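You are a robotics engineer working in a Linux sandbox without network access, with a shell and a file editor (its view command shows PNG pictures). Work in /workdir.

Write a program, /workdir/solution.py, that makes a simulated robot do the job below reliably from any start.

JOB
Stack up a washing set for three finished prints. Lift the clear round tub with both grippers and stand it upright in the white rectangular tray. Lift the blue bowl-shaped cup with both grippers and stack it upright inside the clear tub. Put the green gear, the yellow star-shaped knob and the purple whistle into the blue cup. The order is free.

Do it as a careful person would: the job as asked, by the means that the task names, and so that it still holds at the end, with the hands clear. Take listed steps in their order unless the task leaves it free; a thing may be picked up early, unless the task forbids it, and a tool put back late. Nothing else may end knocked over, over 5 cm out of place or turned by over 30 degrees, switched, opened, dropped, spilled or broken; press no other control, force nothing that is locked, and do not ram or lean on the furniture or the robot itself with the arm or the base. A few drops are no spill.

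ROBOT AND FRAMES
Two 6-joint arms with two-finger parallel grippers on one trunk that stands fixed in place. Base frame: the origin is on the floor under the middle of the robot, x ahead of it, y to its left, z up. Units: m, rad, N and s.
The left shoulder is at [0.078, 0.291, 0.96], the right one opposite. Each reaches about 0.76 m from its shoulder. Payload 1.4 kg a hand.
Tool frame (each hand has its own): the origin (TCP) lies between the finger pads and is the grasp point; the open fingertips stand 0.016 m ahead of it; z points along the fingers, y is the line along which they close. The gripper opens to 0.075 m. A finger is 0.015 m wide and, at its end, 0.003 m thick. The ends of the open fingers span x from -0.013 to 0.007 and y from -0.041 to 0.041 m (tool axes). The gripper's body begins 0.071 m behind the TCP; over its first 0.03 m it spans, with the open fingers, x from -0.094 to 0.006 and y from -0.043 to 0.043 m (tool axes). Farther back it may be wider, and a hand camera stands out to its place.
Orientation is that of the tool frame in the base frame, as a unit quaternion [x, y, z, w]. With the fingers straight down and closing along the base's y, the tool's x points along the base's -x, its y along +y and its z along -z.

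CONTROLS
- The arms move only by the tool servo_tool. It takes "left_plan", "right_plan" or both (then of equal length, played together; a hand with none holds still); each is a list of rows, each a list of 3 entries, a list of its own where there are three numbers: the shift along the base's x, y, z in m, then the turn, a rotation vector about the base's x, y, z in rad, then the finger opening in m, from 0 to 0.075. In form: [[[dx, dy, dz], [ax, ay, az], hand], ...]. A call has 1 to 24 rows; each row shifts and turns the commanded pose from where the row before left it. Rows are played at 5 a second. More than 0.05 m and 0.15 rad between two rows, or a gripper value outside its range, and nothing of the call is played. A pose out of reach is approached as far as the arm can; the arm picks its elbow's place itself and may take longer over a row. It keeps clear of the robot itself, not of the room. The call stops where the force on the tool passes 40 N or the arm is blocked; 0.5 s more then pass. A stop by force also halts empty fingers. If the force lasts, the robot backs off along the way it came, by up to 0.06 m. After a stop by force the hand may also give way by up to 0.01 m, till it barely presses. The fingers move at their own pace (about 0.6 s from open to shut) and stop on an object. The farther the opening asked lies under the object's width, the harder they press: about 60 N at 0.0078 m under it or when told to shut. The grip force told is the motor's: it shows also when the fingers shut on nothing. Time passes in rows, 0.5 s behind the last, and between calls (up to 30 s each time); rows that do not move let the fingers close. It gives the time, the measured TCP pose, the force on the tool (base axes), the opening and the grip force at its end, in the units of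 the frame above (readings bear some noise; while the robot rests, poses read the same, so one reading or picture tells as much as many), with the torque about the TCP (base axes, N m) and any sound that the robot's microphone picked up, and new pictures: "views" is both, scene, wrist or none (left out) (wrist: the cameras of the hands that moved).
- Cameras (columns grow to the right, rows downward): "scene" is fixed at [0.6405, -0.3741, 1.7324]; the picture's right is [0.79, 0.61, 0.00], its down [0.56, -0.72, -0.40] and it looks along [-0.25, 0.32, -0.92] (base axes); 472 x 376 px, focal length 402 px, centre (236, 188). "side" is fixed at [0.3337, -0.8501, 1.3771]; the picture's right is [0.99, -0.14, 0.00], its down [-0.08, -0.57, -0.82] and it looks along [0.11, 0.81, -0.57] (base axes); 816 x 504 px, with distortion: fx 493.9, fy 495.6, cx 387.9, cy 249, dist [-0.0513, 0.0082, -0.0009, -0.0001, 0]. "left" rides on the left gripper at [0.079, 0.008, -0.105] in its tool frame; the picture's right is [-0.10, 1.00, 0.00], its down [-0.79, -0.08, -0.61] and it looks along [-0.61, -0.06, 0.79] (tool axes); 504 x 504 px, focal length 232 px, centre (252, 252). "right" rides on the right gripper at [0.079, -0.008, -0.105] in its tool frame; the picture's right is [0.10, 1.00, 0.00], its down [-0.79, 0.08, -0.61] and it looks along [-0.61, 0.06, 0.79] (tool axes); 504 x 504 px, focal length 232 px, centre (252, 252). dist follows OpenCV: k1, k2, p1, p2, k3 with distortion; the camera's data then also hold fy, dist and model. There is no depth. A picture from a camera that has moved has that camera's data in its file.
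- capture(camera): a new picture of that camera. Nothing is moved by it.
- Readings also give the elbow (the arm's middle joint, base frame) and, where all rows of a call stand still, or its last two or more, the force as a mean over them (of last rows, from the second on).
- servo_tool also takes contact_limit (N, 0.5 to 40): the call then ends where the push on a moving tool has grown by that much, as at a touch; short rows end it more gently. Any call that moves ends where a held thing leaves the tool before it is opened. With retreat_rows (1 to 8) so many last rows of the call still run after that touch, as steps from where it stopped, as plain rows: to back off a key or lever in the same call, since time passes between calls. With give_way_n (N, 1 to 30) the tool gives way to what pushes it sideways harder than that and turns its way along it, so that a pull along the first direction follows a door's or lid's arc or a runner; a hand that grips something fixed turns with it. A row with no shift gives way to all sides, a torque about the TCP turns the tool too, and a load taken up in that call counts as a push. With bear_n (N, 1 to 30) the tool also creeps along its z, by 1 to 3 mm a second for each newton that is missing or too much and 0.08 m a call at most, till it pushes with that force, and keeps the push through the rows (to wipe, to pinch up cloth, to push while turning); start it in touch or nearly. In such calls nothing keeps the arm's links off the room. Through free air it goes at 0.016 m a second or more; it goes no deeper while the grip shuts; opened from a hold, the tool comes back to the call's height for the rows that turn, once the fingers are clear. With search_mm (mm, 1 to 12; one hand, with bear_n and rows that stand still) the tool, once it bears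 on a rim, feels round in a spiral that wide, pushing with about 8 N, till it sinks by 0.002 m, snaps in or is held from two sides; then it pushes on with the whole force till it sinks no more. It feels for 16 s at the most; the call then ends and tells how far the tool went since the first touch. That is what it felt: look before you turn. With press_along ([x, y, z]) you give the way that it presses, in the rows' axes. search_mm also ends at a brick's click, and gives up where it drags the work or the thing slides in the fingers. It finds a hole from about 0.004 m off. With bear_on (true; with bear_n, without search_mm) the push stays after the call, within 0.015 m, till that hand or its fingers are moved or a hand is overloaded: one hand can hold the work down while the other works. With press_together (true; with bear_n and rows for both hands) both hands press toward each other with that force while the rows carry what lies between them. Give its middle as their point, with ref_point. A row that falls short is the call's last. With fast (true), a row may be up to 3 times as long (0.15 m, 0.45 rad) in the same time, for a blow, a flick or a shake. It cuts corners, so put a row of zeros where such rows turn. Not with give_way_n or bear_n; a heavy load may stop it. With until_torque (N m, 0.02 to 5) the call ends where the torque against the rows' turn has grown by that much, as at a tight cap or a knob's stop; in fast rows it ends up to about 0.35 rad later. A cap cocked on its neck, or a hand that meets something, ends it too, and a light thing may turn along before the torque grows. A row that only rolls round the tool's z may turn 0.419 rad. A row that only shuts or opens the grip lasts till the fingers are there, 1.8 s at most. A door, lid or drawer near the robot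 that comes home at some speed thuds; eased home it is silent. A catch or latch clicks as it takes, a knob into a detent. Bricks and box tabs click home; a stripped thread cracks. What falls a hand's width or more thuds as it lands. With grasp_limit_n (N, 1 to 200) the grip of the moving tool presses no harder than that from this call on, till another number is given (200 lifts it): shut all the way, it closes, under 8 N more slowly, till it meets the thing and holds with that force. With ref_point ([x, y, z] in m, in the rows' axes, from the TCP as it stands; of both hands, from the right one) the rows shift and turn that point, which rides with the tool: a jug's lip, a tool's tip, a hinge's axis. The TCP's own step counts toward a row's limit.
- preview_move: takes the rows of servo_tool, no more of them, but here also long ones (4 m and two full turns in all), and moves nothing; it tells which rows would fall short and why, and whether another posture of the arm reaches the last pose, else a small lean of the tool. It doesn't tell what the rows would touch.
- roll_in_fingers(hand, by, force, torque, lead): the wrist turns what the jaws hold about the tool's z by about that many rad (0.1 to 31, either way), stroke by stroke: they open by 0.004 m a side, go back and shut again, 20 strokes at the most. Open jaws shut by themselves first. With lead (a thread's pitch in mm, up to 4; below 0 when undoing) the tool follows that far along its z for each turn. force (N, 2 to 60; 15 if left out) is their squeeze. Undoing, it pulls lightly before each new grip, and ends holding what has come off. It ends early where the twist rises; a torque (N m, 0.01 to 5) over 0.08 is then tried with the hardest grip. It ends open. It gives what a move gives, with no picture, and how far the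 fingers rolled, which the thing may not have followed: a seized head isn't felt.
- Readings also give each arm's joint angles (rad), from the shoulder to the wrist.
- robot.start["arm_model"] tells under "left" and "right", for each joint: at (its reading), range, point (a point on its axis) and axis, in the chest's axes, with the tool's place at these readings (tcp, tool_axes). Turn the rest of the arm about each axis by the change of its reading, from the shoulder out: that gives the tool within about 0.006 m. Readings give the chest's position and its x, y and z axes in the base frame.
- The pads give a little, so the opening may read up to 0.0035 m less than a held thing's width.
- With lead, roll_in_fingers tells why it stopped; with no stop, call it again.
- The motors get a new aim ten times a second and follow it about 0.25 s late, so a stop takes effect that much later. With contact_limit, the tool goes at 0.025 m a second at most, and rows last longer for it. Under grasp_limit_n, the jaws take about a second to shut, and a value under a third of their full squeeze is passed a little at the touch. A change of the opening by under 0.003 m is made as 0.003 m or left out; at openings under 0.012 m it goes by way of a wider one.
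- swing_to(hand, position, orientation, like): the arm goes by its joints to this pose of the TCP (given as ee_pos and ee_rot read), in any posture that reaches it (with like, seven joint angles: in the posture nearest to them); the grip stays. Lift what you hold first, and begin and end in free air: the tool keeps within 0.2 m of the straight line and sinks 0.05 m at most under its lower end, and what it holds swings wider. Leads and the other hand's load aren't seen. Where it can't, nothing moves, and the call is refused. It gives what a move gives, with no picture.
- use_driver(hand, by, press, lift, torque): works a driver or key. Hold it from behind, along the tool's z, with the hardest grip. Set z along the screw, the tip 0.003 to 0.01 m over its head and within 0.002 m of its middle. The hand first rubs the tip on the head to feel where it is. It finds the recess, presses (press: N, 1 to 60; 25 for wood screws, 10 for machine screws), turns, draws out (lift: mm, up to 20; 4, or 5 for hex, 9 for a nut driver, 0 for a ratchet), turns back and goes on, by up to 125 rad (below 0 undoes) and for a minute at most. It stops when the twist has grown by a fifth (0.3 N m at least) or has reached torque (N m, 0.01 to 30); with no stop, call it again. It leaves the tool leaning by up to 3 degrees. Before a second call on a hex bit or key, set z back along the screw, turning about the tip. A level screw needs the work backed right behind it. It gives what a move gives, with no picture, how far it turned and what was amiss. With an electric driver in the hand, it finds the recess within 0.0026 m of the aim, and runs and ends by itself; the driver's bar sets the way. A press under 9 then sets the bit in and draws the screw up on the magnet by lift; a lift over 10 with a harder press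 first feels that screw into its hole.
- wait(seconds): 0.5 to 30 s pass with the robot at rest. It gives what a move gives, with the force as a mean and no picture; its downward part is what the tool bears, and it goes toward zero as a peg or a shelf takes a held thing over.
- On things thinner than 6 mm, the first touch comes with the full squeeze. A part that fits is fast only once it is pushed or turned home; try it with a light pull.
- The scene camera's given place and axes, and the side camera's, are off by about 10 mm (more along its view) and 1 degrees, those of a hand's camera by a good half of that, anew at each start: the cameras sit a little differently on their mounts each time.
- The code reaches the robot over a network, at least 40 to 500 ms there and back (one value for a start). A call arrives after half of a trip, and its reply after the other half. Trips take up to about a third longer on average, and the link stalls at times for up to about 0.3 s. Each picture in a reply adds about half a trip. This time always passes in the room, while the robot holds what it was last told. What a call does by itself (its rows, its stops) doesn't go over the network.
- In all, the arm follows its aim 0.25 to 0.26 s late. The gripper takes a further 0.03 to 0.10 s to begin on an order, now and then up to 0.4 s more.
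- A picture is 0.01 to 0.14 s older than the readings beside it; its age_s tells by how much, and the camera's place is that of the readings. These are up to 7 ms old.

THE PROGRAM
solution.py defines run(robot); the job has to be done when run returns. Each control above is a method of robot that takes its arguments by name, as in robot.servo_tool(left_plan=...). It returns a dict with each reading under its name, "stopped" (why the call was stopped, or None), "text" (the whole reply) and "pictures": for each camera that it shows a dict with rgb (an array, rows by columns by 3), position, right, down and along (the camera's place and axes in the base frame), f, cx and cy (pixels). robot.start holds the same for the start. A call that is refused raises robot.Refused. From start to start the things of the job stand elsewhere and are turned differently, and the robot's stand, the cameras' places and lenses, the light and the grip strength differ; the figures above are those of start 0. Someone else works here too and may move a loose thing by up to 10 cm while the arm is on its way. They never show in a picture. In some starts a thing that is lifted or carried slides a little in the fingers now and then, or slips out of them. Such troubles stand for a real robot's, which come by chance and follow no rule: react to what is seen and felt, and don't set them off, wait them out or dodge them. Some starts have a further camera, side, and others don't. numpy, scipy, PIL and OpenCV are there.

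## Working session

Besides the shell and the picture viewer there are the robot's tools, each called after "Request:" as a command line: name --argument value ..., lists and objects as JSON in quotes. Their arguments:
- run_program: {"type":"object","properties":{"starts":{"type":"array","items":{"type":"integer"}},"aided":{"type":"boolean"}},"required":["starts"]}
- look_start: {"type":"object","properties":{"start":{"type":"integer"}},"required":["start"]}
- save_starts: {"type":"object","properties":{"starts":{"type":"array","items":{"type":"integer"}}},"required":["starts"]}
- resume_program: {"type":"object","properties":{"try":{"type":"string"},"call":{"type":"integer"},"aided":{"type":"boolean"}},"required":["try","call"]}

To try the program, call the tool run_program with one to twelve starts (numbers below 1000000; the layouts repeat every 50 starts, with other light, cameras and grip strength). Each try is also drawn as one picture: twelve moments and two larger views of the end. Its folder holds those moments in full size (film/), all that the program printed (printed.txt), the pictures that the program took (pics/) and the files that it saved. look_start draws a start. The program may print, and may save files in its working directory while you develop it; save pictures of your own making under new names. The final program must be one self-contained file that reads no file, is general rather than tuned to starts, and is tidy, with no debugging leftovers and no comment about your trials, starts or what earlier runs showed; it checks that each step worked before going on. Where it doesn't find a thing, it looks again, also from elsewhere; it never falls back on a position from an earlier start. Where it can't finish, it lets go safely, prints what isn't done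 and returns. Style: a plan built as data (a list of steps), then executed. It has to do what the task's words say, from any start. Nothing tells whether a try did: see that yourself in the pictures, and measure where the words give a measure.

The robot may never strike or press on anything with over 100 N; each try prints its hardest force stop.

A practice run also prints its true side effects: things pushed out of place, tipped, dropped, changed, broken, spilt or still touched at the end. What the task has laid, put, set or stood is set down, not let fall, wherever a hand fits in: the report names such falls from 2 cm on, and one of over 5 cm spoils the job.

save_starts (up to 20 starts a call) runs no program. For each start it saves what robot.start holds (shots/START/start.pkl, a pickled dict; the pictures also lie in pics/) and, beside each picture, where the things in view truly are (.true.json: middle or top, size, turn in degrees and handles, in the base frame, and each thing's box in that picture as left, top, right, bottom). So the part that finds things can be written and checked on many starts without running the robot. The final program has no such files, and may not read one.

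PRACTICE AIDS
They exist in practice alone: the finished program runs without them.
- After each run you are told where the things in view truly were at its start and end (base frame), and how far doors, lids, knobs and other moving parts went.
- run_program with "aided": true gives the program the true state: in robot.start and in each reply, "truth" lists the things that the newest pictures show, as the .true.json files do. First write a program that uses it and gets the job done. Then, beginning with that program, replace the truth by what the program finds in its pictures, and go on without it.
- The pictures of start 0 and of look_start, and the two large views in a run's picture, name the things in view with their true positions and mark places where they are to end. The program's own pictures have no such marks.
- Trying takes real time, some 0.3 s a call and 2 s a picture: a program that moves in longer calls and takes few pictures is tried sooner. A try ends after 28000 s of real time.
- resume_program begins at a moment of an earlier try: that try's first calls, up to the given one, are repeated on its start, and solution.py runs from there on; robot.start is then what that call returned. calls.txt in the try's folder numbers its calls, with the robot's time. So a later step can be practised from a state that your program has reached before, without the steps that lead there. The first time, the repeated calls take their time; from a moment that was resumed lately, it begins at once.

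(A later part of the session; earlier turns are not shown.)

```bash
cd /workdir && cat src/p2_vision.py
```

```text
# ---------------------------------------------------------------- finding things in a picture

DIRECTIONS = level(np.arange(24) * np.pi / 12)[:, :2]
WORKSPACE = np.array([[0.2, -0.7], [1.0, 0.7]])
CLUTTER_CELL = 0.004


@dataclass(frozen=True)
class Camera:
    position: np.ndarray
    axes: np.ndarray
    focal: float
    centre: np.ndarray

    @classmethod
    def of(cls, picture):
        axes = Rotation.from_matrix(np.c_[picture["right"], picture["down"], picture["along"]]).as_matrix()
        return cls(np.array(picture["position"], float), axes, picture["f"],
                   np.array([picture["cx"], picture["cy"]]) - 0.5)

    def nudged(self, error):
        return replace(self, position=self.position + error[:3], axes=turn(error[3:]) @ self.axes)

    def riding_on(self, position, axes):
        return replace(self, position=position + axes @ self.position, axes=axes @ self.axes)

    def depth(self, points):
        return (points - self.position) @ self.axes[:, 2]

    def project(self, points):
        seen = (points - self.position) @ self.axes
        return seen[..., :2] / np.maximum(seen[..., 2:], 1e-3) * self.focal + self.centre

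    def on_plane(self, pixel, height):
        ray = self.axes @ np.r_[(pixel - self.centre) / self.focal, 1]
        return self.position + ray * (height - self.position[2]) / min(ray[2], -1e-3)

    def blur(self, points):
        """How exactly, in pixels, a modelled outline can be expected to show at these points."""
        return np.hypot(1.0, 0.0009 * self.focal / np.maximum(self.depth(points), 0.03))


@dataclass(frozen=True)
class Colour:
    """A range of hues, the least saturations to try, and channel weights that set it off from the bench."""
    hues: tuple
    saturations: tuple
    weights: tuple


COLOURS = {
    "cup": Colour((195, 240), (0.22, 0.45), (-1, 0, 1)),
    "gear": Colour((105, 166), (0.15, 0.35), (-0.5, 1, -0.5)),
    "knob": Colour((38, 75), (0.1, 0.45), (0.5, 0.5, -0.6)),
    "whistle": Colour((255, 320), (0.15, 0.35), (0.5, -1, 0.5)),
}


def sample(image, pixels, outside):
    return map_coordinates(image, [pixels[..., 1], pixels[..., 0]], order=1, cval=outside)


def fill_hull(mask, pixels):
    cv2.fillConvexPoly(mask, cv2.convexHull(np.clip(pixels, -5000, 5000).astype(np.int32)), 1)


def hull_area(pixels):
    return cv2.contourArea(cv2.convexHull(pixels.astype(np.float32)))


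def cover_arm(mask, camera, hand, q, opening):
    """Mark the pixels that this arm may hide."""
    position, axes, joints, _ = arm_chain(hand, q)
    for part in gripper_parts(opening):
        points = position + part @ axes.T
        if camera.depth(points).min() > 0.02:
            fill_hull(mask, camera.project(points))
    motor, lens = position + axes @ [-0.044, 0, -0.12], position + axes @ HAND_CAMERA
    links = [*zip(joints, joints[1:], (0.05, 0.065, 0.06)), (joints[-1], motor, 0.04), (motor, lens, 0.02)]
    for start, end, radius in links:
        centres = np.linspace(start, end, 12)
        for pixel, depth in zip(camera.project(centres), camera.depth(centres)):
            if depth > 1.5 * radius:
                cv2.circle(mask, tuple(pixel.astype(int).tolist()), int(radius * camera.focal / depth), 1, -1)


class Picture:
    """A white-balanced picture, and which of its pixels the robot or what it holds may hide."""

    def __init__(self, rgb, hidden):
        self.rgb = rgb.astype(np.float32)
        low, high = self.rgb.min(2), self.rgb.max(2)
        grey = self.rgb[(low > 0.72 * high) & (high > 25) & (high < 150)].sum(0) + 1
        gain = 1 + (grey.mean() / grey - 1) * np.clip((255 - high[..., None]) / 40, 0, 1)
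        self.rgb *= gain
        self.hsv = cv2.cvtColor(cv2.GaussianBlur(self.rgb, (0, 0), 0.8) / 255, cv2.COLOR_RGB2HSV)
        self.light = np.log(cv2.GaussianBlur(self.rgb.mean(2), (0, 0), 0.6) + 15)
        self.hidden = cv2.dilate(np.pad(hidden[1:-1, 1:-1], 1, constant_values=1), np.ones((5, 5))).astype(np.float32)

    def shows(self, pixels):
        return sample(self.hidden, pixels, 1) < 0.5

    def coloured(self, name, saturation):
        hue = self.hsv[..., 0]
        low, high = COLOURS[name].hues
        return np.uint8((hue > low) & (hue < high) & (self.hsv[..., 1] > saturation) & (self.hsv[..., 2] > 0.11))

    def patches(self, name):
        """The outlines of the patches that have this thing's colour, to a quarter of a pixel."""
        strength = self.rgb @ np.float32(COLOURS[name].weights)
        for saturation in COLOURS[name].saturations:
            _, labels, boxes, _ = cv2.connectedComponentsWithStats(self.coloured(name, saturation))
            for label in np.flatnonzero(boxes[1:, 4] >= 20) + 1:
                corner = np.maximum(boxes[label, :2] - 5, 0)
                end = boxes[label, :2] + boxes[label, 2:4] + 5
                window = np.s_[corner[1]:end[1], corner[0]:end[0]]
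                own = np.uint8(labels[window] == label)
                near = cv2.dilate(own, np.ones((3, 3))) > 0
                if near.all():
                    continue
                excess = np.maximum(strength[window] - np.median(strength[window][~near]), 0) * near
                peak = np.maximum(cv2.dilate(cv2.blur(excess, (2, 2)), np.ones((5, 5))), 8)
                share = np.maximum(excess / peak, cv2.erode(own, np.ones((3, 3))))
                fine = np.uint8(cv2.resize(share, None, fx=4, fy=4) > 0.5)
                outlines = cv2.findContours(fine, cv2.RETR_EXTERNAL, cv2.CHAIN_APPROX_SIMPLE)[0]
                if outlines:
                    yield (max(outlines, key=cv2.contourArea)[:, 0] + 0.5) / 4 - 0.5 + corner


@dataclass(frozen=True)
class Sighting:
    """A thing in a picture: its place, and its misfits as a function of camera and place."""
    place: np.ndarray
    misfit: callable
    quality: float


def agreement(residuals, expected):
    """1 if as many outline points as expected fit exactly, 0 if none fits."""
    return np.exp(-residuals ** 2).sum() / expected


def match_patch(picture, camera, name, outline):
    """The thing's best fit to the extents of a colour patch, or None if it cannot be this thing."""
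    thing = THINGS[name]
    centre = camera.on_plane((outline.min(0) + outline.max(0)) / 2, BENCH + thing.height / 2)
    if (centre[:2] < WORKSPACE[0]).any() or (centre[:2] > WORKSPACE[1]).any():
        return None
    if not 0.35 < hull_area(outline) / hull_area(camera.project(thing.corners + foot(centre))) < 1.7:
        return None
    extents = outline @ DIRECTIONS.T
    shown = picture.shows(outline[extents.argmax(0)])
    if shown.sum() < 11:
        return None
    directions, extents, blur = DIRECTIONS[shown], extents.max(0)[shown], camera.blur(centre)
    blur *= max(1, (thing.radius / 0.025) ** 0.5)

    def misfit(lens, place):
        return ((lens.project(placed(thing.corners, place)) @ directions.T).max(0) - extents) / blur

    def refined(start, scales):
        place, _, residuals = fit(lambda place: misfit(camera, place), start, np.diag([0.05, 0.05, 0.3]) ** 2,
                                  scales=scales)
        return Sighting(place, misfit, agreement(residuals, max(len(residuals), 15)))

    rough = min((refined(np.r_[centre[:2], yaw], (30, 6)) for yaw in thing.yaws),
                key=lambda found: loss(misfit(camera, found.place)))
    return refined(rough.place, (3, 1.5, 1.5))


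def strongest(picture, pixels, normals, reach, respond, length=0.0):
    """Where along its normal each pixel meets the strongest response, and that response.

    With a length, a response has to last for that many pixels along the outline.
    """
    offsets = np.arange(-reach, reach + 0.1, 0.25)
    aside = np.unique(np.linspace(-length, length, 5) / 2)[:, None, None, None] * (normals[:, None, ::-1] * [1, -1])
    along = pixels[:, None] + offsets[:, None] * normals[:, None] + aside
    responses = respond(lambda shift: sample(picture.light, along + (shift * normals.T).T[:, None], 0))
    responses = (responses.min(0) + np.median(responses, axis=0)) / 2
    best = responses.argmax(1)
    inner = (best > 0) & (best < len(offsets) - 1)
    return pixels + offsets[best, None] * normals, responses.max(1) * inner


def normals_of(pixels, ahead, beside):
    """Unit normals to an outline, given pixels ahead on it and pixels to the side that they are to face."""
    normals = (ahead - pixels)[:, ::-1] * [1, -1]
    return normals * (np.sign(dot(normals, beside - pixels)) / (norm(normals) + 1e-9))[:, None]


@dataclass(frozen=True)
class Rim:
    """Points on a rim, the outward direction at each, and how it stands out across its width."""
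    points: np.ndarray
    outward: np.ndarray
    respond: callable
    coarseness: float


def tray_rim():
    outward = level(np.repeat(np.arange(4) * np.pi / 2, 12))
    along = np.tile(np.linspace(-0.9, 0.9, 12), 4)[:, None] * np.cross(UP, outward)
    return (outward + along) * np.r_[TRAY_HALF, 0] + 0.04 * UP, outward


def bright_line(light):
    return light(0) - np.maximum(light(1), light(-1) - 0.03)


def drop_in_light(light):
    return (light(-0.6) - light(0.6)) / 7


RIMS = {"tub": Rim(ring(0.059, 0.0895), ring(1.0, 0.0), bright_line, 1), "tray": Rim(*tray_rim(), drop_in_light, 2)}


def trace_rim(picture, camera, name, place):
    """Fit a rim near this place, or return None."""
    def misfit(lens, at):
        return (dot(lens.project(placed(rim.points, at)) - met, normals) / blur)[good]

    rim = RIMS[name]
    for slack in (0.008, 0.005, 0.003):
        points = placed(rim.points, place)
        pixels = camera.project(points)
        ahead, beside = (camera.project(placed(rim.points + 0.002 * way, place))
                         for way in (np.cross(UP, rim.outward), rim.outward))
        normals = normals_of(pixels, ahead, beside)
        scales = camera.focal / np.maximum(camera.depth(points), 0.06)
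        width, scale = np.maximum(1.5, 0.0018 * scales), np.median(scales)
        met, response = strongest(picture, pixels, normals, 1 + slack * scale,
                                  lambda light: rim.respond(lambda shift: light(shift * width)), 3 + 0.005 * scale)
        shown = picture.shows(pixels) & picture.shows(met)
        good, blur = shown & (response > 0.02), camera.blur(points) * rim.coarseness
        if good.sum() < 10:
            return None
        place, _, residuals = fit(lambda at: misfit(camera, at), place, np.diag([0.01, 0.01, 0.1]) ** 2,
                                  scales=(3, 2, 1.5))
    oversize = np.clip(np.median(residuals), -0.7, 0.7)
    return Sighting(place, misfit, agreement(1.4 * (residuals - oversize), max(shown.sum(), 24)))


def bench_grid(step, height):
    x, y = (np.arange(low, high, step) for low, high in WORKSPACE.T)
    return np.stack(np.broadcast_arrays(x[:, None], y, height), -1)


def likely_rims(picture, camera, name):
    """The few places anywhere on the bench where this rim shows best."""
    def at(offset):
        row, column = np.rint(offset[:2] / step).astype(int) + 45
        return light[row:row + grid.shape[0], column:column + grid.shape[1]]

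    def score(yaw):
        points, outward = (vectors @ about(2, yaw).T for vectors in (rim.points, rim.outward))
        return sum(np.fmax(np.minimum(rim.respond(lambda shift: at(point + 2.5 * step * shift * way)), 0.08), 0)
                   for point, way in zip(points, outward))

    rim = RIMS[name]
    step, yaws = 0.002 * rim.coarseness, np.arange(0, THINGS[name].period, deg(5))
    grid = bench_grid(step, BENCH + rim.points[0, 2])
    pixels = camera.project(grid)
    light = np.pad(np.where(picture.shows(pixels), sample(picture.light, pixels, 0), np.nan), 45,
                   constant_values=np.nan).astype(np.float32)
    scores = np.array([score(yaw) for yaw in yaws])
    best = scores.max(0)
    peaks = np.argwhere(best == cv2.dilate(best, np.ones((9, 9))))
    peaks = peaks[np.argsort(-best[tuple(peaks.T)])[:3]]
    return [np.r_[grid[row, column, :2], yaws[scores[:, row, column].argmax()]] for row, column in peaks]


def map_clutter(picture, camera, places):
    """For each cell of the bench, the distance to the nearest thing that has no part in the job."""
    edges = cv2.morphologyEx(picture.light, cv2.MORPH_GRADIENT, np.ones((3, 3))) > 0.33
    busy = np.uint8(edges | (picture.hsv[..., 1] > 0.25) | (picture.hidden > 0))
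    ours = np.zeros_like(busy)
    for name, place in places.items():
        fill_hull(ours, camera.project(placed(THINGS[name].corners, place)))
    busy[cv2.dilate(ours, np.ones((9, 9))) > 0] = 0
    pixels = camera.project(bench_grid(CLUTTER_CELL, BENCH + 0.01))
    cells = cv2.morphologyEx(np.uint8(sample(busy, pixels, 0)), cv2.MORPH_CLOSE, np.ones((3, 3)))
    cells[(sample(picture.hidden, pixels, 1) > 0) & (bench_grid(CLUTTER_CELL, 0)[..., 0] > 0.4)] = 0
    _, labels, boxes, _ = cv2.connectedComponentsWithStats(cells)
    clutter = (cells > 0) & (boxes[labels, 4] > 8) & ~np.isin(labels, labels[:25])
    return cv2.distanceTransform(np.uint8(~clutter), cv2.DIST_L2, 5) * CLUTTER_CELL


def fit_mount(picture, mount, opening):
    """A hand camera's true place in the tool frame, from its dark fingers before a lighter ground."""
    z = np.linspace(-0.04, 0.012, 24)
    points, ahead, beside = [], [], []
    for side in (-1, 1):
        for edge, facing in ((1, side), (2, -side)):
            points.append(finger_edges(side, opening, z)[edge])
            ahead.append(finger_edges(side, opening, z + 0.002)[edge])
            beside.append(points[-1] + [0, 0.002 * facing, 0])
        points.append(np.tile([0.005, side * (opening / 2 + 0.001), FINGER_TIP], (4, 1)))
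        ahead.append(points[-1] + [0, 0.002, 0])
        beside.append(points[-1] + [0, 0, 0.002])
    points, ahead, beside = np.vstack(points), np.vstack(ahead), np.vstack(beside)
    error, spread = np.zeros(6), np.diag([0.006] * 3 + [deg(0.35)] * 3) ** 2
    for reach in (26, 16, 10, 6, 3, 2):
        camera = mount.nudged(error)
        pixels = camera.project(points)
        normals = normals_of(pixels, camera.project(ahead), camera.project(beside))
        met, response = strongest(picture, pixels, normals, reach,
                                  lambda light: (np.exp(light(0.75)) - np.exp(light(-0.75))) / np.exp(light(-3)))
        good = response > 0.25
        error, _, residuals = fit(lambda e: dot(mount.nudged(e).project(points) - met, normals)[good],
                                  np.zeros(6), spread, error, scales=[max(0.5, reach / 5)] * 3)
    return mount.nudged(error), agreement(residuals, len(points))
```

```bash
cd /workdir && cat src/p3_model.py src/p5_motion.py
```

```text
# ---------------------------------------------------------------- what the robot believes

PLAUSIBLE, CERTAIN = 0.5, 0.66  # the quality of a sighting where a thing is expected, and elsewhere
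FARTHEST_MOVE = 0.17
JOINT_OFFSET = deg([1.0, 2.0, 3.0, 3.0, 2.5, 3.0])
JOINT_PLAY = deg([0.1, 0.17, 0.17, 0.25, 0.25, 0.25])  # the part of the offsets that changes with posture
UNPLACED = np.diag([0.1, 0.1, 1.0]) ** 2


class Model:
    """A Kalman filter over the scene camera's error, the joints' offsets and the things' places."""

    def __init__(self, start):
        sizes = {"scene": 6, **{key: 6 for hand in SIDE for key in (hand, hand + " play")}, **dict.fromkeys(THINGS, 3)}
        ends = np.cumsum(list(sizes.values()))
        self.slots = {key: slice(end - sizes[key], end) for key, end in zip(sizes, ends)}
        self.mean = np.zeros(ends[-1])
        self.covariance = np.diag(np.concatenate([[0.01, 0.01, 0.014], deg([0.7] * 3), *[JOINT_OFFSET, JOINT_PLAY] * 2,
                                                  *[np.sqrt(np.diag(UNPLACED))] * len(THINGS)]) ** 2)
        self.scene = Camera.of(start["pictures"]["scene"])
        self.mounts, self.posture = {}, {}
        for hand in SIDE:
            self.posture[hand] = np.delete(start[hand + "_joint angles"], 2)
            position, axes = forward(hand, self.posture[hand])
            self.mounts[hand] = Camera.of(start["pictures"][hand]).riding_on(-axes.T @ position, axes.T)
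            self.expect_true_fingertips(hand)
        self.known = set()
        self.clutter = np.ones(bench_grid(CLUTTER_CELL, 0).shape[:2])

    def expect_true_fingertips(self, hand):
        """The offsets turn the hand by degrees, yet move its fingertips by millimetres only."""
        q = inverse(hand, np.array([0.42, 0.2 * SIDE[hand], 0.85]), attitude(0.0, deg(12)))[0]
        slopes = (forward(hand, q + 1e-5 * np.eye(6))[0] - forward(hand, q)[0]).T / 1e-5 @ self.selector(hand)
        shared = self.covariance @ slopes.T
        self.covariance -= shared @ np.linalg.solve(slopes @ shared + 0.0035 ** 2 * np.eye(3), shared.T)

    def selector(self, key):
        """The matrix that takes a camera's error, or a thing's place, from the state."""
        rows = np.eye(len(self.mean))
        return rows[self.slots[key]] + (rows[self.slots[key + " play"]] if key in SIDE else 0)

    def joint_error(self, hand):
        return self.mean[self.slots[hand]] + self.mean[self.slots[hand + " play"]]

    def place(self, name):
        return self.mean[self.slots[name]].copy()

    def camera(self, source, error=None):
        error = self.selector(source) @ self.mean if error is None else error
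        if source == "scene":
            return self.scene.nudged(error)
        return self.mounts[source].riding_on(*forward(source, self.posture[source] + error))

    def relocate(self, name, place):
        """Forget where a thing was: it is now somewhere about this place."""
        slot = self.slots[name]
        self.mean[slot] = place
        self.covariance[slot, :] = self.covariance[:, slot] = 0
        self.covariance[slot, slot] = UNPLACED

    def take_posture(self, hand, joints):
        """What was learned about the joints' play fades as the arm goes elsewhere."""
        kept, slot = np.exp(-norm(joints - self.posture[hand]) / 0.8), self.slots[hand + " play"]
        self.posture[hand] = joints
        self.mean[slot] *= kept
        self.covariance[slot, :] *= kept
        self.covariance[:, slot] *= kept
        self.covariance[slot, slot] += (1 - kept ** 2) * np.diag(JOINT_PLAY ** 2)

    def weigh(self, source, sightings):
        """The state and its covariance after these sightings, and how surprising they were."""
        select = np.vstack([self.selector(key) for key in (source, *sightings)])
        mean, covariance = select @ self.mean, select @ self.covariance @ select.T

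        def misfit(estimate):
            camera = self.camera(source, estimate[:6])
            return np.concatenate([sighting.misfit(camera, place) for sighting, place
                                   in zip(sightings.values(), estimate[6:].reshape(-1, 3))])

        start = np.concatenate([mean[:6], *[sighting.place for sighting in sightings.values()]])
        periods = np.array([THINGS[name].period for name in sightings])
        start[8::3] = mean[8::3] + wrap(start[8::3] - mean[8::3], periods)
        estimate, spread, residuals = fit(misfit, mean, covariance, start, scales=(30, 8, 3, 1.5, 1.5))
        information = np.linalg.inv(covariance)
        gain = self.covariance @ select.T @ information
        surprise = (estimate - mean) @ information @ (estimate - mean) + loss(residuals) - loss(misfit(start))
        return self.mean + gain @ (estimate - mean), self.covariance - gain @ (covariance - spread) @ gain.T, surprise

    def update(self, source, sightings):
        """Take sightings in and return those accepted; a thing that clearly shows elsewhere has been moved."""
        steady = {name: sighting for name, sighting in sightings.items() if name in self.known}
        while steady and self.weigh(source, steady)[2] > 20 + 6 * len(steady):
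            def surprise_without(name):
                others = {other: sighting for other, sighting in steady.items() if other != name}
                return self.weigh(source, others)[2] if others else 0

            del steady[min(steady, key=surprise_without)]
        fresh = {name: sighting for name, sighting in sightings.items()
                 if name not in steady and sighting.quality > CERTAIN}
        for name, sighting in fresh.items():
            self.relocate(name, sighting.place)
        accepted = steady | fresh
        if accepted:
            self.mean, self.covariance, _ = self.weigh(source, accepted)
            self.known.update(accepted)
        return set(accepted)

    def observe(self, source, picture, wanted):
        """Find the wanted things in a picture and learn from them; returns the names of those found."""
        def best(name, candidates):
            credible = [found for found in candidates if found and found.quality > PLAUSIBLE
                        and (source == "scene" or camera.depth(foot(found.place)) < 0.5)
                        and (name not in self.known or norm((found.place - self.place(name))[:2]) < FARTHEST_MOVE)
                        and self.clutter_distance(found.place) > 0]
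            return {name: max(credible, key=lambda found: found.quality)} if credible else {}

        def rim(name, places):
            return best(name, [trace_rim(picture, camera, name, place) for place in places])

        camera, patches = self.camera(source), {}
        for name in COLOURS:
            if name in wanted:
                patches |= best(name, [match_patch(picture, camera, name, outline) for outline in picture.patches(name)
                                       if name == "cup" or not self.within_cup(camera, outline.mean(0))])
        found = self.update(source, patches)

        camera, rims = self.camera(source), {}
        for name in RIMS:
            if name in wanted:
                expected = [self.place(name)] if name in self.known else []
                rims |= rim(name, expected)
                if (source == "scene" or not expected) and not (name in rims and rims[name].quality > CERTAIN):
                    rims |= rim(name, expected + likely_rims(picture, camera, name))
        return found | self.update(source, rims)

    def clutter_distance(self, points):
        cells = np.clip(((points[..., :2] - WORKSPACE[0]) / CLUTTER_CELL).astype(int), 0,
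                        np.array(self.clutter.shape) - 1)
        return self.clutter[cells[..., 0], cells[..., 1]]

    def within_cup(self, camera, pixel):
        """Whether this pixel looks into the cup's mouth."""
        cup = THINGS["cup"]
        return "cup" in self.known and norm(camera.on_plane(pixel, BENCH + cup.height)[:2]
                                            - self.place("cup")[:2]) < cup.radius


# ---------------------------------------------------------------- moving the arms

JOINT_TRAIL = np.array([3.5, 13.0, 4.5, 3.5, 6.0, 6.0]) * 1e-3  # what friction holds each joint back by


class Setback(Exception):
    """A step did not go as planned; the robot looks again and makes a new attempt."""


def eased(count):
    """Fractions of a way that begin and end slowly."""
    t = np.linspace(0, 1, count + 1)
    return 0.4 * t + 0.6 * t * t * (3 - 2 * t)


class Arms:
    """Moves the hands through true poses; the model tells how the joint readings are off."""

    def __init__(self, robot, model):
        self.robot, self.model = robot, model
        self.reading = robot.start
        self.aim = {hand: self.read_pose(hand) for hand in SIDE}
        self.opening = {hand: FULL_GAP for hand in SIDE}

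    def read_joints(self, hand):
        return np.delete(self.reading[hand + "_joint angles"], 2)

    def read_pose(self, hand):
        return (np.array(self.reading[hand + "_ee_pos"]),
                Rotation.from_quat(self.reading[hand + "_ee_rot"]).as_matrix())

    def gap(self, hand):
        return self.reading[hand + "_finger_gap"]

    def joints(self, hand):
        return self.read_joints(hand) + self.model.joint_error(hand)

    def pose(self, hand):
        return forward(hand, self.joints(hand))

    def play(self, commands, rest=1, **options):
        """Play one commanded pose a row for each hand, then rows at rest; True if all were played."""
        count = max(len(poses) for poses in commands.values()) + rest
        for first in range(0, count, 24):
            plans = {}
            for hand, poses in commands.items():
                rows = plans[hand + "_plan"] = []
                for index in range(first, min(first + 24, count)):
                    pose = poses[index] if index < len(poses) else self.aim[hand]
                    rows.append([(pose[0] - self.aim[hand][0]).tolist(),
                                 turn_between(self.aim[hand][1], pose[1]).tolist(), float(self.opening[hand])])
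                    self.aim[hand] = pose
            self.reading = self.robot.servo_tool(views="none", **plans, **options)
            if self.reading["stopped"] or "out of reach" in self.reading["text"]:
                self.aim.update({hand: self.read_pose(hand) for hand in commands})
                return False
        return True

    def follow(self, ways, pace, **options):
        """Follow ways, functions from 0..1 to true joint angles, at about this many metres a row."""
        def size(start, end):
            return max(norm(end[0] - start[0]) / 0.045, norm(turn_between(start[1], end[1])) / 0.135)

        def commands(hand, t):
            q = ways[hand](t) - self.model.joint_error(hand)
            lead = JOINT_TRAIL * np.tanh(np.diff(q, axis=0) / np.diff(t)[:, None] / 0.004)
            poses = [self.aim[hand]]
            for pose in zip(*forward(hand, q[1:] + lead)):
                parts = int(size(poses[-1], pose)) + 1
                poses += list(zip(*between(poses[-1], pose, np.arange(1, parts + 1) / parts)))
            return poses[1:]

        samples = [forward(hand, way(eased(20))) for hand, way in ways.items()]
        longest = max(max(norm(np.diff(positions, axis=0)).max(), norm(turn_between(axes[:-1], axes[1:])).max() / 3.5)
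                      for positions, axes in samples)
        t = eased(int(20 * longest / pace) + 1)
        return self.play({hand: commands(hand, t) for hand in ways}, **options)

    def swing(self, goals, pace=0.035, **options):
        """Go to true joint angles, evenly in the joints."""
        def way(hand):
            start = self.joints(hand)
            return lambda t: start + t[:, None] * (goals[hand] - start)

        return self.follow({hand: way(hand) for hand in goals}, pace, **options)

    def trace(self, ways, pace, **options):
        """Follow ways of true poses."""
        def way(hand):
            return lambda t: inverse(hand, *ways[hand](t))[0]

        return self.follow({hand: way(hand) for hand in ways}, pace, **options)

    def line(self, goals, pace=0.015, **options):
        """Go straight to true poses."""
        def way(hand):
            start = self.pose(hand)
            return lambda t: between(start, goals[hand], t)

        return self.trace({hand: way(hand) for hand in goals}, pace, **options)

    def settle(self, goals, within=0.0012, rounds=3):
        """Take out what friction and sag leave between the hands and their goals."""
        for _ in range(rounds):
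            commands = {}
            for hand, goal in goals.items():
                if within < norm(goal[0] - self.pose(hand)[0]) < 0.02:
                    q = self.read_joints(hand)
                    miss = inverse(hand, *goal)[0] - self.joints(hand)
                    lead = inverse(hand, *self.aim[hand])[0] - q
                    taut = lead * np.sign(miss) > 0.5 * JOINT_TRAIL
                    lead = np.where(taut, lead, 0.8 * JOINT_TRAIL * np.tanh(miss / 0.002))
                    commands[hand] = list(zip(*between(self.aim[hand], forward(hand, q + miss + lead), eased(2)[1:])))
            if not commands or not self.play(commands, rest=0):
                break

    def grip(self, openings, **options):
        self.opening.update(openings)
        return self.play({hand: [] for hand in openings}, rest=3, **options)
```

```bash
cd /workdir && cat dev/rec.py dev/data.py dev/tv.py dev/exp_data.py dev/exp_two.py dev/tq.py dev/tc.py dev/tp.py
```

```text
# ---- dev only
import pickle, traceback, time as _time
np.set_printoptions(precision=4,suppress=True,linewidth=170)
class Rec:
    def __init__(s,robot): s.r=robot; s.start=robot.start; s.Refused=robot.Refused; s.log=[('start',{},s.slim(robot.start))]
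    def slim(s,r):
        r=dict(r); r['pictures']={c:{k:v for k,v in p.items() if k!='rgb'} for c,p in r.get('pictures',{}).items()}; return r
    def note(s,tag,**kw): s.log.append(('note:'+tag,kw,{}))
    def __getattr__(s,n):
        def f(**kw):
            r=getattr(s.r,n)(**kw); s.log.append((n,kw,s.slim(r))); return r
        return f
_run=run
def run(robot):
    R=Rec(robot); t=_time.process_time()
    try: _run(R)
    finally:
        pickle.dump(R.log,open('log.pkl','wb')); print('cpu %.0f'%(_time.process_time()-t))
import pickle,glob,cv2,numpy as np,os,re
NM={'cup':'weighing cup','gear':'printed gear','knob':'printed knob','whistle':'printed whistle','tub':'wash tub','tray':'output tray'}
def load(run):
    """pictures of a run: dicts with tag, cam, pic, reading, truth"""
    log=pickle.load(open(run+'/log.pkl','rb'))
    files=sorted(f for f in glob.glob(run+'/pics/*.png'))
    byc={}
    for f in files: byc.setdefault(re.search(r'_(\w+)\.png',os.path.basename(f)).group(1),[]).append(f)
    out=[];T={};tag='start';reading=log[0][2]
    for i,(n,kw,r) in enumerate(log):
        if n.startswith('note:'): tag=n[5:]; continue
        if 'left_ee_pos' in r: reading=r
        for t in r.get('truth',[]):
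            if 'centre' in t: T[t['name']]=t
            elif t['name']=='done output tray' and 'output tray' not in [u['name'] for u in r['truth']]: T['output tray']=dict(centre=[*t['top'][:2],.77],yaw=t['yaw'],tilt=0)
        for c,p in r.get('pictures',{}).items():
            f=byc[c].pop(0)
            if c=='side': continue
            out.append(dict(tag=tag,cam=c,file=f,meta=p,reading=reading,i=i,truth={k:T[v] for k,v in NM.items() if v in T}))
    return out
def pic(o): return dict(o['meta'],rgb=cv2.imread(o['file'])[:,:,::-1].copy())
DATA=sorted(glob.glob('/workdir/runs/009_*')+glob.glob('/workdir/runs/010_*'),key=lambda s:int(s.split('start')[1]))
import sys,time; sys.path[:0]=['/workdir/dev']
from data import *
exec(''.join(open(f'/workdir/src/{f}.py').read() for f in('p1_geometry','p2_vision','p3_model')))
np.set_printoptions(precision=1,suppress=True,linewidth=170)
def mk(M,o):
    r=o['reading']; p=pic(o)
    for h in SIDE: M.take_posture(h,np.delete(r[h+'_joint angles'],2))
    mask=np.zeros(p['rgb'].shape[:2],np.uint8)
    for h in SIDE: cover_arm(mask,M.camera(o['cam']),h,M.posture[h]+M.joint_error(h),r[h+'_finger_gap'])
    return Picture(p['rgb'],mask)
def draw(M,o,P,seen):
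    v=P.rgb[:,:,::-1].copy(); v[P.hidden>0]=v[P.hidden>0]*.7+[0,0,50]; v=cv2.resize(v.astype(np.uint8),None,fx=2,fy=2); c=M.camera(o['cam'])
    for n in M.known:
        pts=RIMS[n].points if n in('tub','tray') else THINGS[n].corners
        for u in c.project(placed(pts,M.place(n))): 
            if abs(u).max()<2000: cv2.circle(v,tuple((u*2+.5).round().astype(int).tolist()),1,(0,255,0) if n in seen else (0,0,255),-1)
    cv2.putText(v,o['tag']+' '+o['file'][-14:],(5,25),0,.8,(0,255,255),2)
    return v
if __name__=='__main__':
  verbose=len(sys.argv)>1
  for run in DATA:
    if verbose and run.split('start')[1] not in sys.argv[1:]: continue
    L=load(run); log=pickle.load(open(run+'/log.pkl','rb')); M=Model(log[0][2]); t0=time.time(); done=set(); miss=[]; rel=M.relocate; moved=[]; errs=[]
    M.relocate=lambda n,p:(moved.append((n,o['i'])) if n in M.known else 0,rel(n,p))
    for o in L:
        if o['tag']=='start': continue
        P=mk(M,o); c=o['cam']
        if o['tag']=='fingers':
            if c not in done:
                m,q=fit_mount(P,M.mounts[c],o['reading'][c+'_finger_gap'])
                if verbose: print(c,(m.position-M.mounts[c].position)*1000,round(q,2))
                M.mounts[c]=m; done.add(c)
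            continue
        seen=M.observe(c,P,THINGS)
        e={n:(M.place(n)[:2]-o['truth'][n]['centre'][:2])*1000 for n in THINGS if n in seen and n in o['truth']}
        n=o['tag'].split()[-1]
        if o['tag']=='park' and len(seen)<6: miss.append(('park',set(THINGS)-seen))
        if o['tag'].startswith('hover') and c!='scene':
            if n not in seen: miss.append((n,o['i']))
            elif n in e: errs.append(f'{c[0]}{n[:2]}{norm(e[n]):.0f}')
        if verbose:
            print(o['i'],c,o['tag'],' '.join(f'{n}{v}' for n,v in e.items()))
            cv2.imwrite(f'/workdir/v/o{o["i"]:03d}.png',draw(M,o,P,seen))
    print(run[-7:],f'{time.time()-t0:.0f}s',' '.join(errs),'miss',miss,'moved',moved)
    if verbose: print([np.degrees(M.mean[M.slots[h]]) for h in SIDE],M.mean[:3]*1000,np.degrees(M.mean[3:6]))
class M:
    def joint_error(s,h): return np.zeros(6)
NM={'cup':'weighing cup','gear':'printed gear','knob':'printed knob','whistle':'printed whistle','tub':'wash tub','tray':'output tray'}
def run(robot):
    A=Arms(robot,M()); T={}
    def note(r):
        for t in r.get('truth',[]):
            if 'centre' in t: T[t['name']]=t
    note(robot.start)
    def cap(c,tag):
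        robot.note(tag); note(robot.capture(camera=c))
    ik=lambda h,p,R: inverse(h,np.array(p,float),R)[0]
    for th,z in((70,1.08),(100,1.16)):
        A.swing({h:ik(h,[.47,.26*s,z],attitude(0,deg(th))) for h,s in SIDE.items()})
        for g in (.075,.03):
            if th==100: g=.105-g
            A.grip({h:g for h in SIDE})
            for h in SIDE: cap(h,'fingers')
    park={h:ik(h,[.28,.3*s,1.0],attitude(0,deg(5))) for h,s in SIDE.items()}
    A.opening={h:.03 for h in SIDE}
    A.swing(park); cap('scene','park')
    def best(h,p):
        for th in range(15,70,5):
            R=attitude(heading_of(p-shoulder(h)),deg(th)); ok=True
            for pp in (p,np.r_[p[:2],max(p[2],.93)]):
                q,sl=inverse(h,pp,R); ok&=sl>.015 and (q>JOINT_MIN+.05).all() and (q<JOINT_MAX-.05).all()
            if ok: return R
    for h,s in SIDE.items():
        for p in ([.5,.14*s,.98],[.46,-.08*s,.95]):
            p=np.array(p); R=best(h,p); A.swing({h:ik(h,p,R)}); cap(h,'survey')
        for n in {'left':('gear','whistle','cup','tub','knob'),'right':('knob','tub','cup','tray')}[h]:
            if NM[n] not in T: continue
            c=np.array(T[NM[n]]['centre']); p=np.r_[c[:2],BENCH+THINGS[n].height+.07]
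            if n in('cup','tub'): p+=THINGS[n].radius*level(heading_of(p-shoulder(h))+s*np.pi/2)
            if n in PRINTS: p[2]+=.025
            R=best(h,p)
            if R is None: continue
            top=np.r_[p[:2],.93]
            A.swing({h:ik(h,top,R)}); ok=A.line({h:(p,R)}); robot.note('line',h=h,p=p,R=R); e0=A.pose(h)[0]-p
            A.settle({h:(p,R)}); e1=A.pose(h)[0]-p
            print(h[0],n,ok,(e0*1000).round(0),(e1*1000).round(1),end='; ')
            cap(h,'hover '+n)
            if n in('cup','tub'): cap('scene','hover '+n)
            A.line({h:(top,R)},pace=.03)
        A.swing({h:park[h]})
    cap('scene','park')
import pickle
np.set_printoptions(precision=4,suppress=True,linewidth=170)
class M:
    dq={'left':deg([-0.8,0.6,-0.3,-0.2,-2.2,-0.7]),'right':deg([-1.2,0.6,-0.1,1.7,-2,3.9])}
    def joint_error(s,h): return s.dq[h]
def rim(h,c,r,z,al,th,le,dep=.011):
    s=SIDE[h]; R=attitude(-s*deg(al),deg(th),-s*deg(le))
    return np.array([c[0],c[1],z-dep])+r*level(s*deg(90-al))+0.003*level(-s*deg(al))*-1-R@TIP_CORNER,R
def run(robot):
    A=Arms(robot,M()); T={}
    def st(tag,cam='scene'):
        r=robot.capture(camera=cam)
        for t in r['truth']:
            if 'centre' in t: T[t['name']]=t
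        a=A.reading
        print(tag,a['time_s'],[(T[n]['centre'],T[n]['tilt']) for n in('weighing cup','wash tub')],[(a[h+'_finger_gap'],a[h+'_grasp_force'],a[h+'_force']) for h in SIDE],a['stopped'],'reach' in a['text'])
    st('start')
    up=lambda P,d:{h:(p+d*UP,R) for h,(p,R) in P.items()}
    sw=lambda P:A.swing({h:inverse(h,*p)[0] for h,p in P.items()})
    c=T['weighing cup']['centre']
    A.opening={h:.025 for h in SIDE}
    P={'left':rim('left',c,.0405,.81,0,25,7)}
    sw(up(P,.05)); A.settle(up(P,.05)); A.line(P); A.settle(P); st('at','left')
    A.grip({'left':0},grasp_limit_n=20); st('shut','left')
    A.shift({'left':np.array([.52-c[0],.14-c[1],-.004])},pace=.01,keep_lag=True); st('slid','left')
    A.grip({'left':.025}); A.shift({'left':.05*UP}); st('open')
    c=T['weighing cup']['centre']
    P={'left':rim('left',c,.0405,.81,10,30,12),'right':rim('right',c,.0405,.81,30,45,12)}
    print([inverse(h,p+.1*UP,R)[1] for h,(p,R) in P.items()])
    sw({'right':up(P,.09)['right']}); sw(up(P,.06)); A.settle(up(P,.06)); A.line(P); A.settle(P); st('at','left')
    A.grip({h:0 for h in SIDE},grasp_limit_n=20); st('shut','right')
    A.shift({h:.11*UP for h in SIDE},keep_lag=True); st('up','side')
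    t=T['wash tub']['centre']; c=T['weighing cup']['centre']
    A.shift({h:np.array([t[0]+.006-c[0],t[1]-c[1],0]) for h in SIDE},keep_lag=True); st('over','side');st('over','left');st('over','right')
    c=T['weighing cup']['centre']
    A.shift({h:np.array([t[0]+.006-c[0],t[1]-c[1],0.81-c[2]+.02]) for h in SIDE},keep_lag=True); st('in','left')
    for k in range(9):
        A.shift({h:-.006*UP for h in SIDE},keep_lag=True); st('dn','side')
    A.grip({h:0.005 for h in SIDE}); st('open','left')
    A.shift({h:.06*UP for h in SIDE}); st('out','side')
import sys; sys.argv=sys.argv[:1]
exec(open('/workdir/dev/tv.py').read().split("if __name__")[0])
rec=[]
mp,tr=match_patch,trace_rim
def gate(kind,name,f,camera):
    if f is None or name not in o['truth']: return f
    t=o['truth'][name]; d=norm(f.place[:2]-t['centre'][:2]); r=f.misfit(camera,f.place)
    lim=.045 if first else .025
    rec.append(dict(run=run[-7:],i=o['i'],cam=o['cam'],kind=kind,name=name,q=f.quality,d=d,ok=d<lim,n=len(r),mm=1000*camera.depth(foot(f.place))/camera.focal,rms=np.sqrt(np.mean(r**2)),mean=r.mean(),first=first,dyaw=np.degrees(wrap(f.place[2]-deg(t['yaw']),THINGS[name].period))))
    return f if d<lim else None
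match_patch=lambda p,c,n,ol:gate('patch',n,mp(p,c,n,ol),c)
trace_rim=lambda p,c,n,pl:gate('rim',n,tr(p,c,n,pl),c)
GOOD_MATCH=.45
for run in DATA:
    L=load(run); log=pickle.load(open(run+'/log.pkl','rb')); M=Model(log[0][2]); done=set(); used=set()
    for o in L:
        if o['tag']=='start': continue
        P=mk(M,o); c=o['cam']
        if o['tag']=='fingers':
            if c not in done: M.mounts[c],q=fit_mount(P,M.mounts[c],o['reading'][c+'_finger_gap']); done.add(c)
            continue
        first=c not in used; used.add(c)
        seen=M.observe(c,P,THINGS)
        for pl in bright_rings(P,M.camera(c)): gate('ring','tub',tr(P,M.camera(c),'tub',pl),M.camera(c))
pickle.dump(rec,open('/workdir/v/rec.pkl','wb'))
im=np.full((900,1800,3),255,np.uint8)
for j,(k,n) in enumerate([('patch',n) for n in('cup','gear','knob','whistle','tray')]+[('rim','tub'),('ring','tub'),('rim','tray')]):
    best={}; x0,y0=j%4*450+20,j//4*450+430
    for r in rec:
        if r['kind']==k and r['name']==n:
            key=(r['run'],r['i'],r['ok'])
            if key not in best or best[key]['q']<r['q']: best[key]=r
    for g in range(0,11,2): cv2.line(im,(x0,y0-g*40),(x0+400,y0-g*40),(200,)*3)
    for g in range(5): cv2.line(im,(x0+g*100,y0),(x0+g*100,y0-400),(200,)*3)
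    for r in best.values(): cv2.drawMarker(im,(int(x0+min(r['mm'],4)*100),int(y0-400*r['q'])),(0,150,0) if r['ok'] else (0,0,255),cv2.MARKER_SQUARE if r['cam']=='scene' else cv2.MARKER_TILTED_CROSS if r['first'] else cv2.MARKER_DIAMOND,6)
    cv2.putText(im,k+' '+n,(x0,y0-408),0,.6,0,1)
    g=[r for r in best.values() if r['ok'] and r['q']>.6 and not r['first']]
    print(k,n,'mean px near/scene',[np.mean([r['mean'] for r in g if (r['cam']=='scene')==s]).round(2) for s in(0,1)],'dyaw',np.median([r['dyaw'] for r in g]).round(1),np.percentile([abs(r['dyaw']) for r in g],[50,90,99]))
cv2.imwrite('/workdir/v/a.png',im)
import sys; sys.argv=sys.argv[:1]
exec(open('/workdir/dev/tv.py').read().split("if __name__")[0])
out=[]
for run in DATA:
    o=[o for o in load(run) if o['tag']=='park'][0]; M=Model(pickle.load(open(run+'/log.pkl','rb'))[0][2]); P=mk(M,o)
    M.observe('scene',P,THINGS); c=M.camera('scene')
    D=map_clutter(P,c,{n:M.place(n) for n in M.known})
    px=c.project(bench_grid(.004,.76)).astype(np.float32); v=cv2.remap(P.rgb,px[...,0],px[...,1],1)[:,:,::-1]; v[D==0]=v[D==0]*.5+[0,0,127]
    out.append(cv2.resize(v[::-1,::-1],None,fx=1.4,fy=1.4))
cv2.imwrite('/workdir/v/a.png',np.vstack([np.hstack(out[i:i+4]) for i in(0,4,8)]))
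import sys; A=sys.argv[1:]; sys.argv=sys.argv[:1]
exec(open('/workdir/dev/tv.py').read().split("if __name__")[0])
out=[]
for a in A:
    s,n=a.split(':'); run=[d for d in DATA if d.endswith('start'+s)][0]
    o=[o for o in load(run) if o['tag']=='park'][0]; M=Model(pickle.load(open(run+'/log.pkl','rb'))[0][2]); P=mk(M,o); c=M.camera('scene')
    k=8; v=cv2.resize(np.clip(P.rgb[:,:,::-1],0,255).astype(np.uint8),None,fx=k,fy=k,interpolation=0); u=c.project(np.array(o['truth'][n]['centre'])).astype(int)
    for ol in P.patches(n):
        f=match_patch(P,c,n,ol)
        cv2.polylines(v,[((ol+.5)*k).astype(np.int32)],True,(0,0,255) if f else (255,0,0))
        if f and norm(ol.mean(0)-u)<30:
            print(a,f.place*1000,round(f.quality,2),f.misfit(c,f.place).mean().round(2))
            cv2.polylines(v,[cv2.convexHull(((c.project(placed(THINGS[n].corners,f.place))+.5)*k).astype(np.int32))],True,(0,255,0))
    out.append(v[(u[1]-25)*k:(u[1]+25)*k,(u[0]-25)*k:(u[0]+25)*k])
cv2.imwrite('/workdir/v/a.png',np.hstack(out))
```

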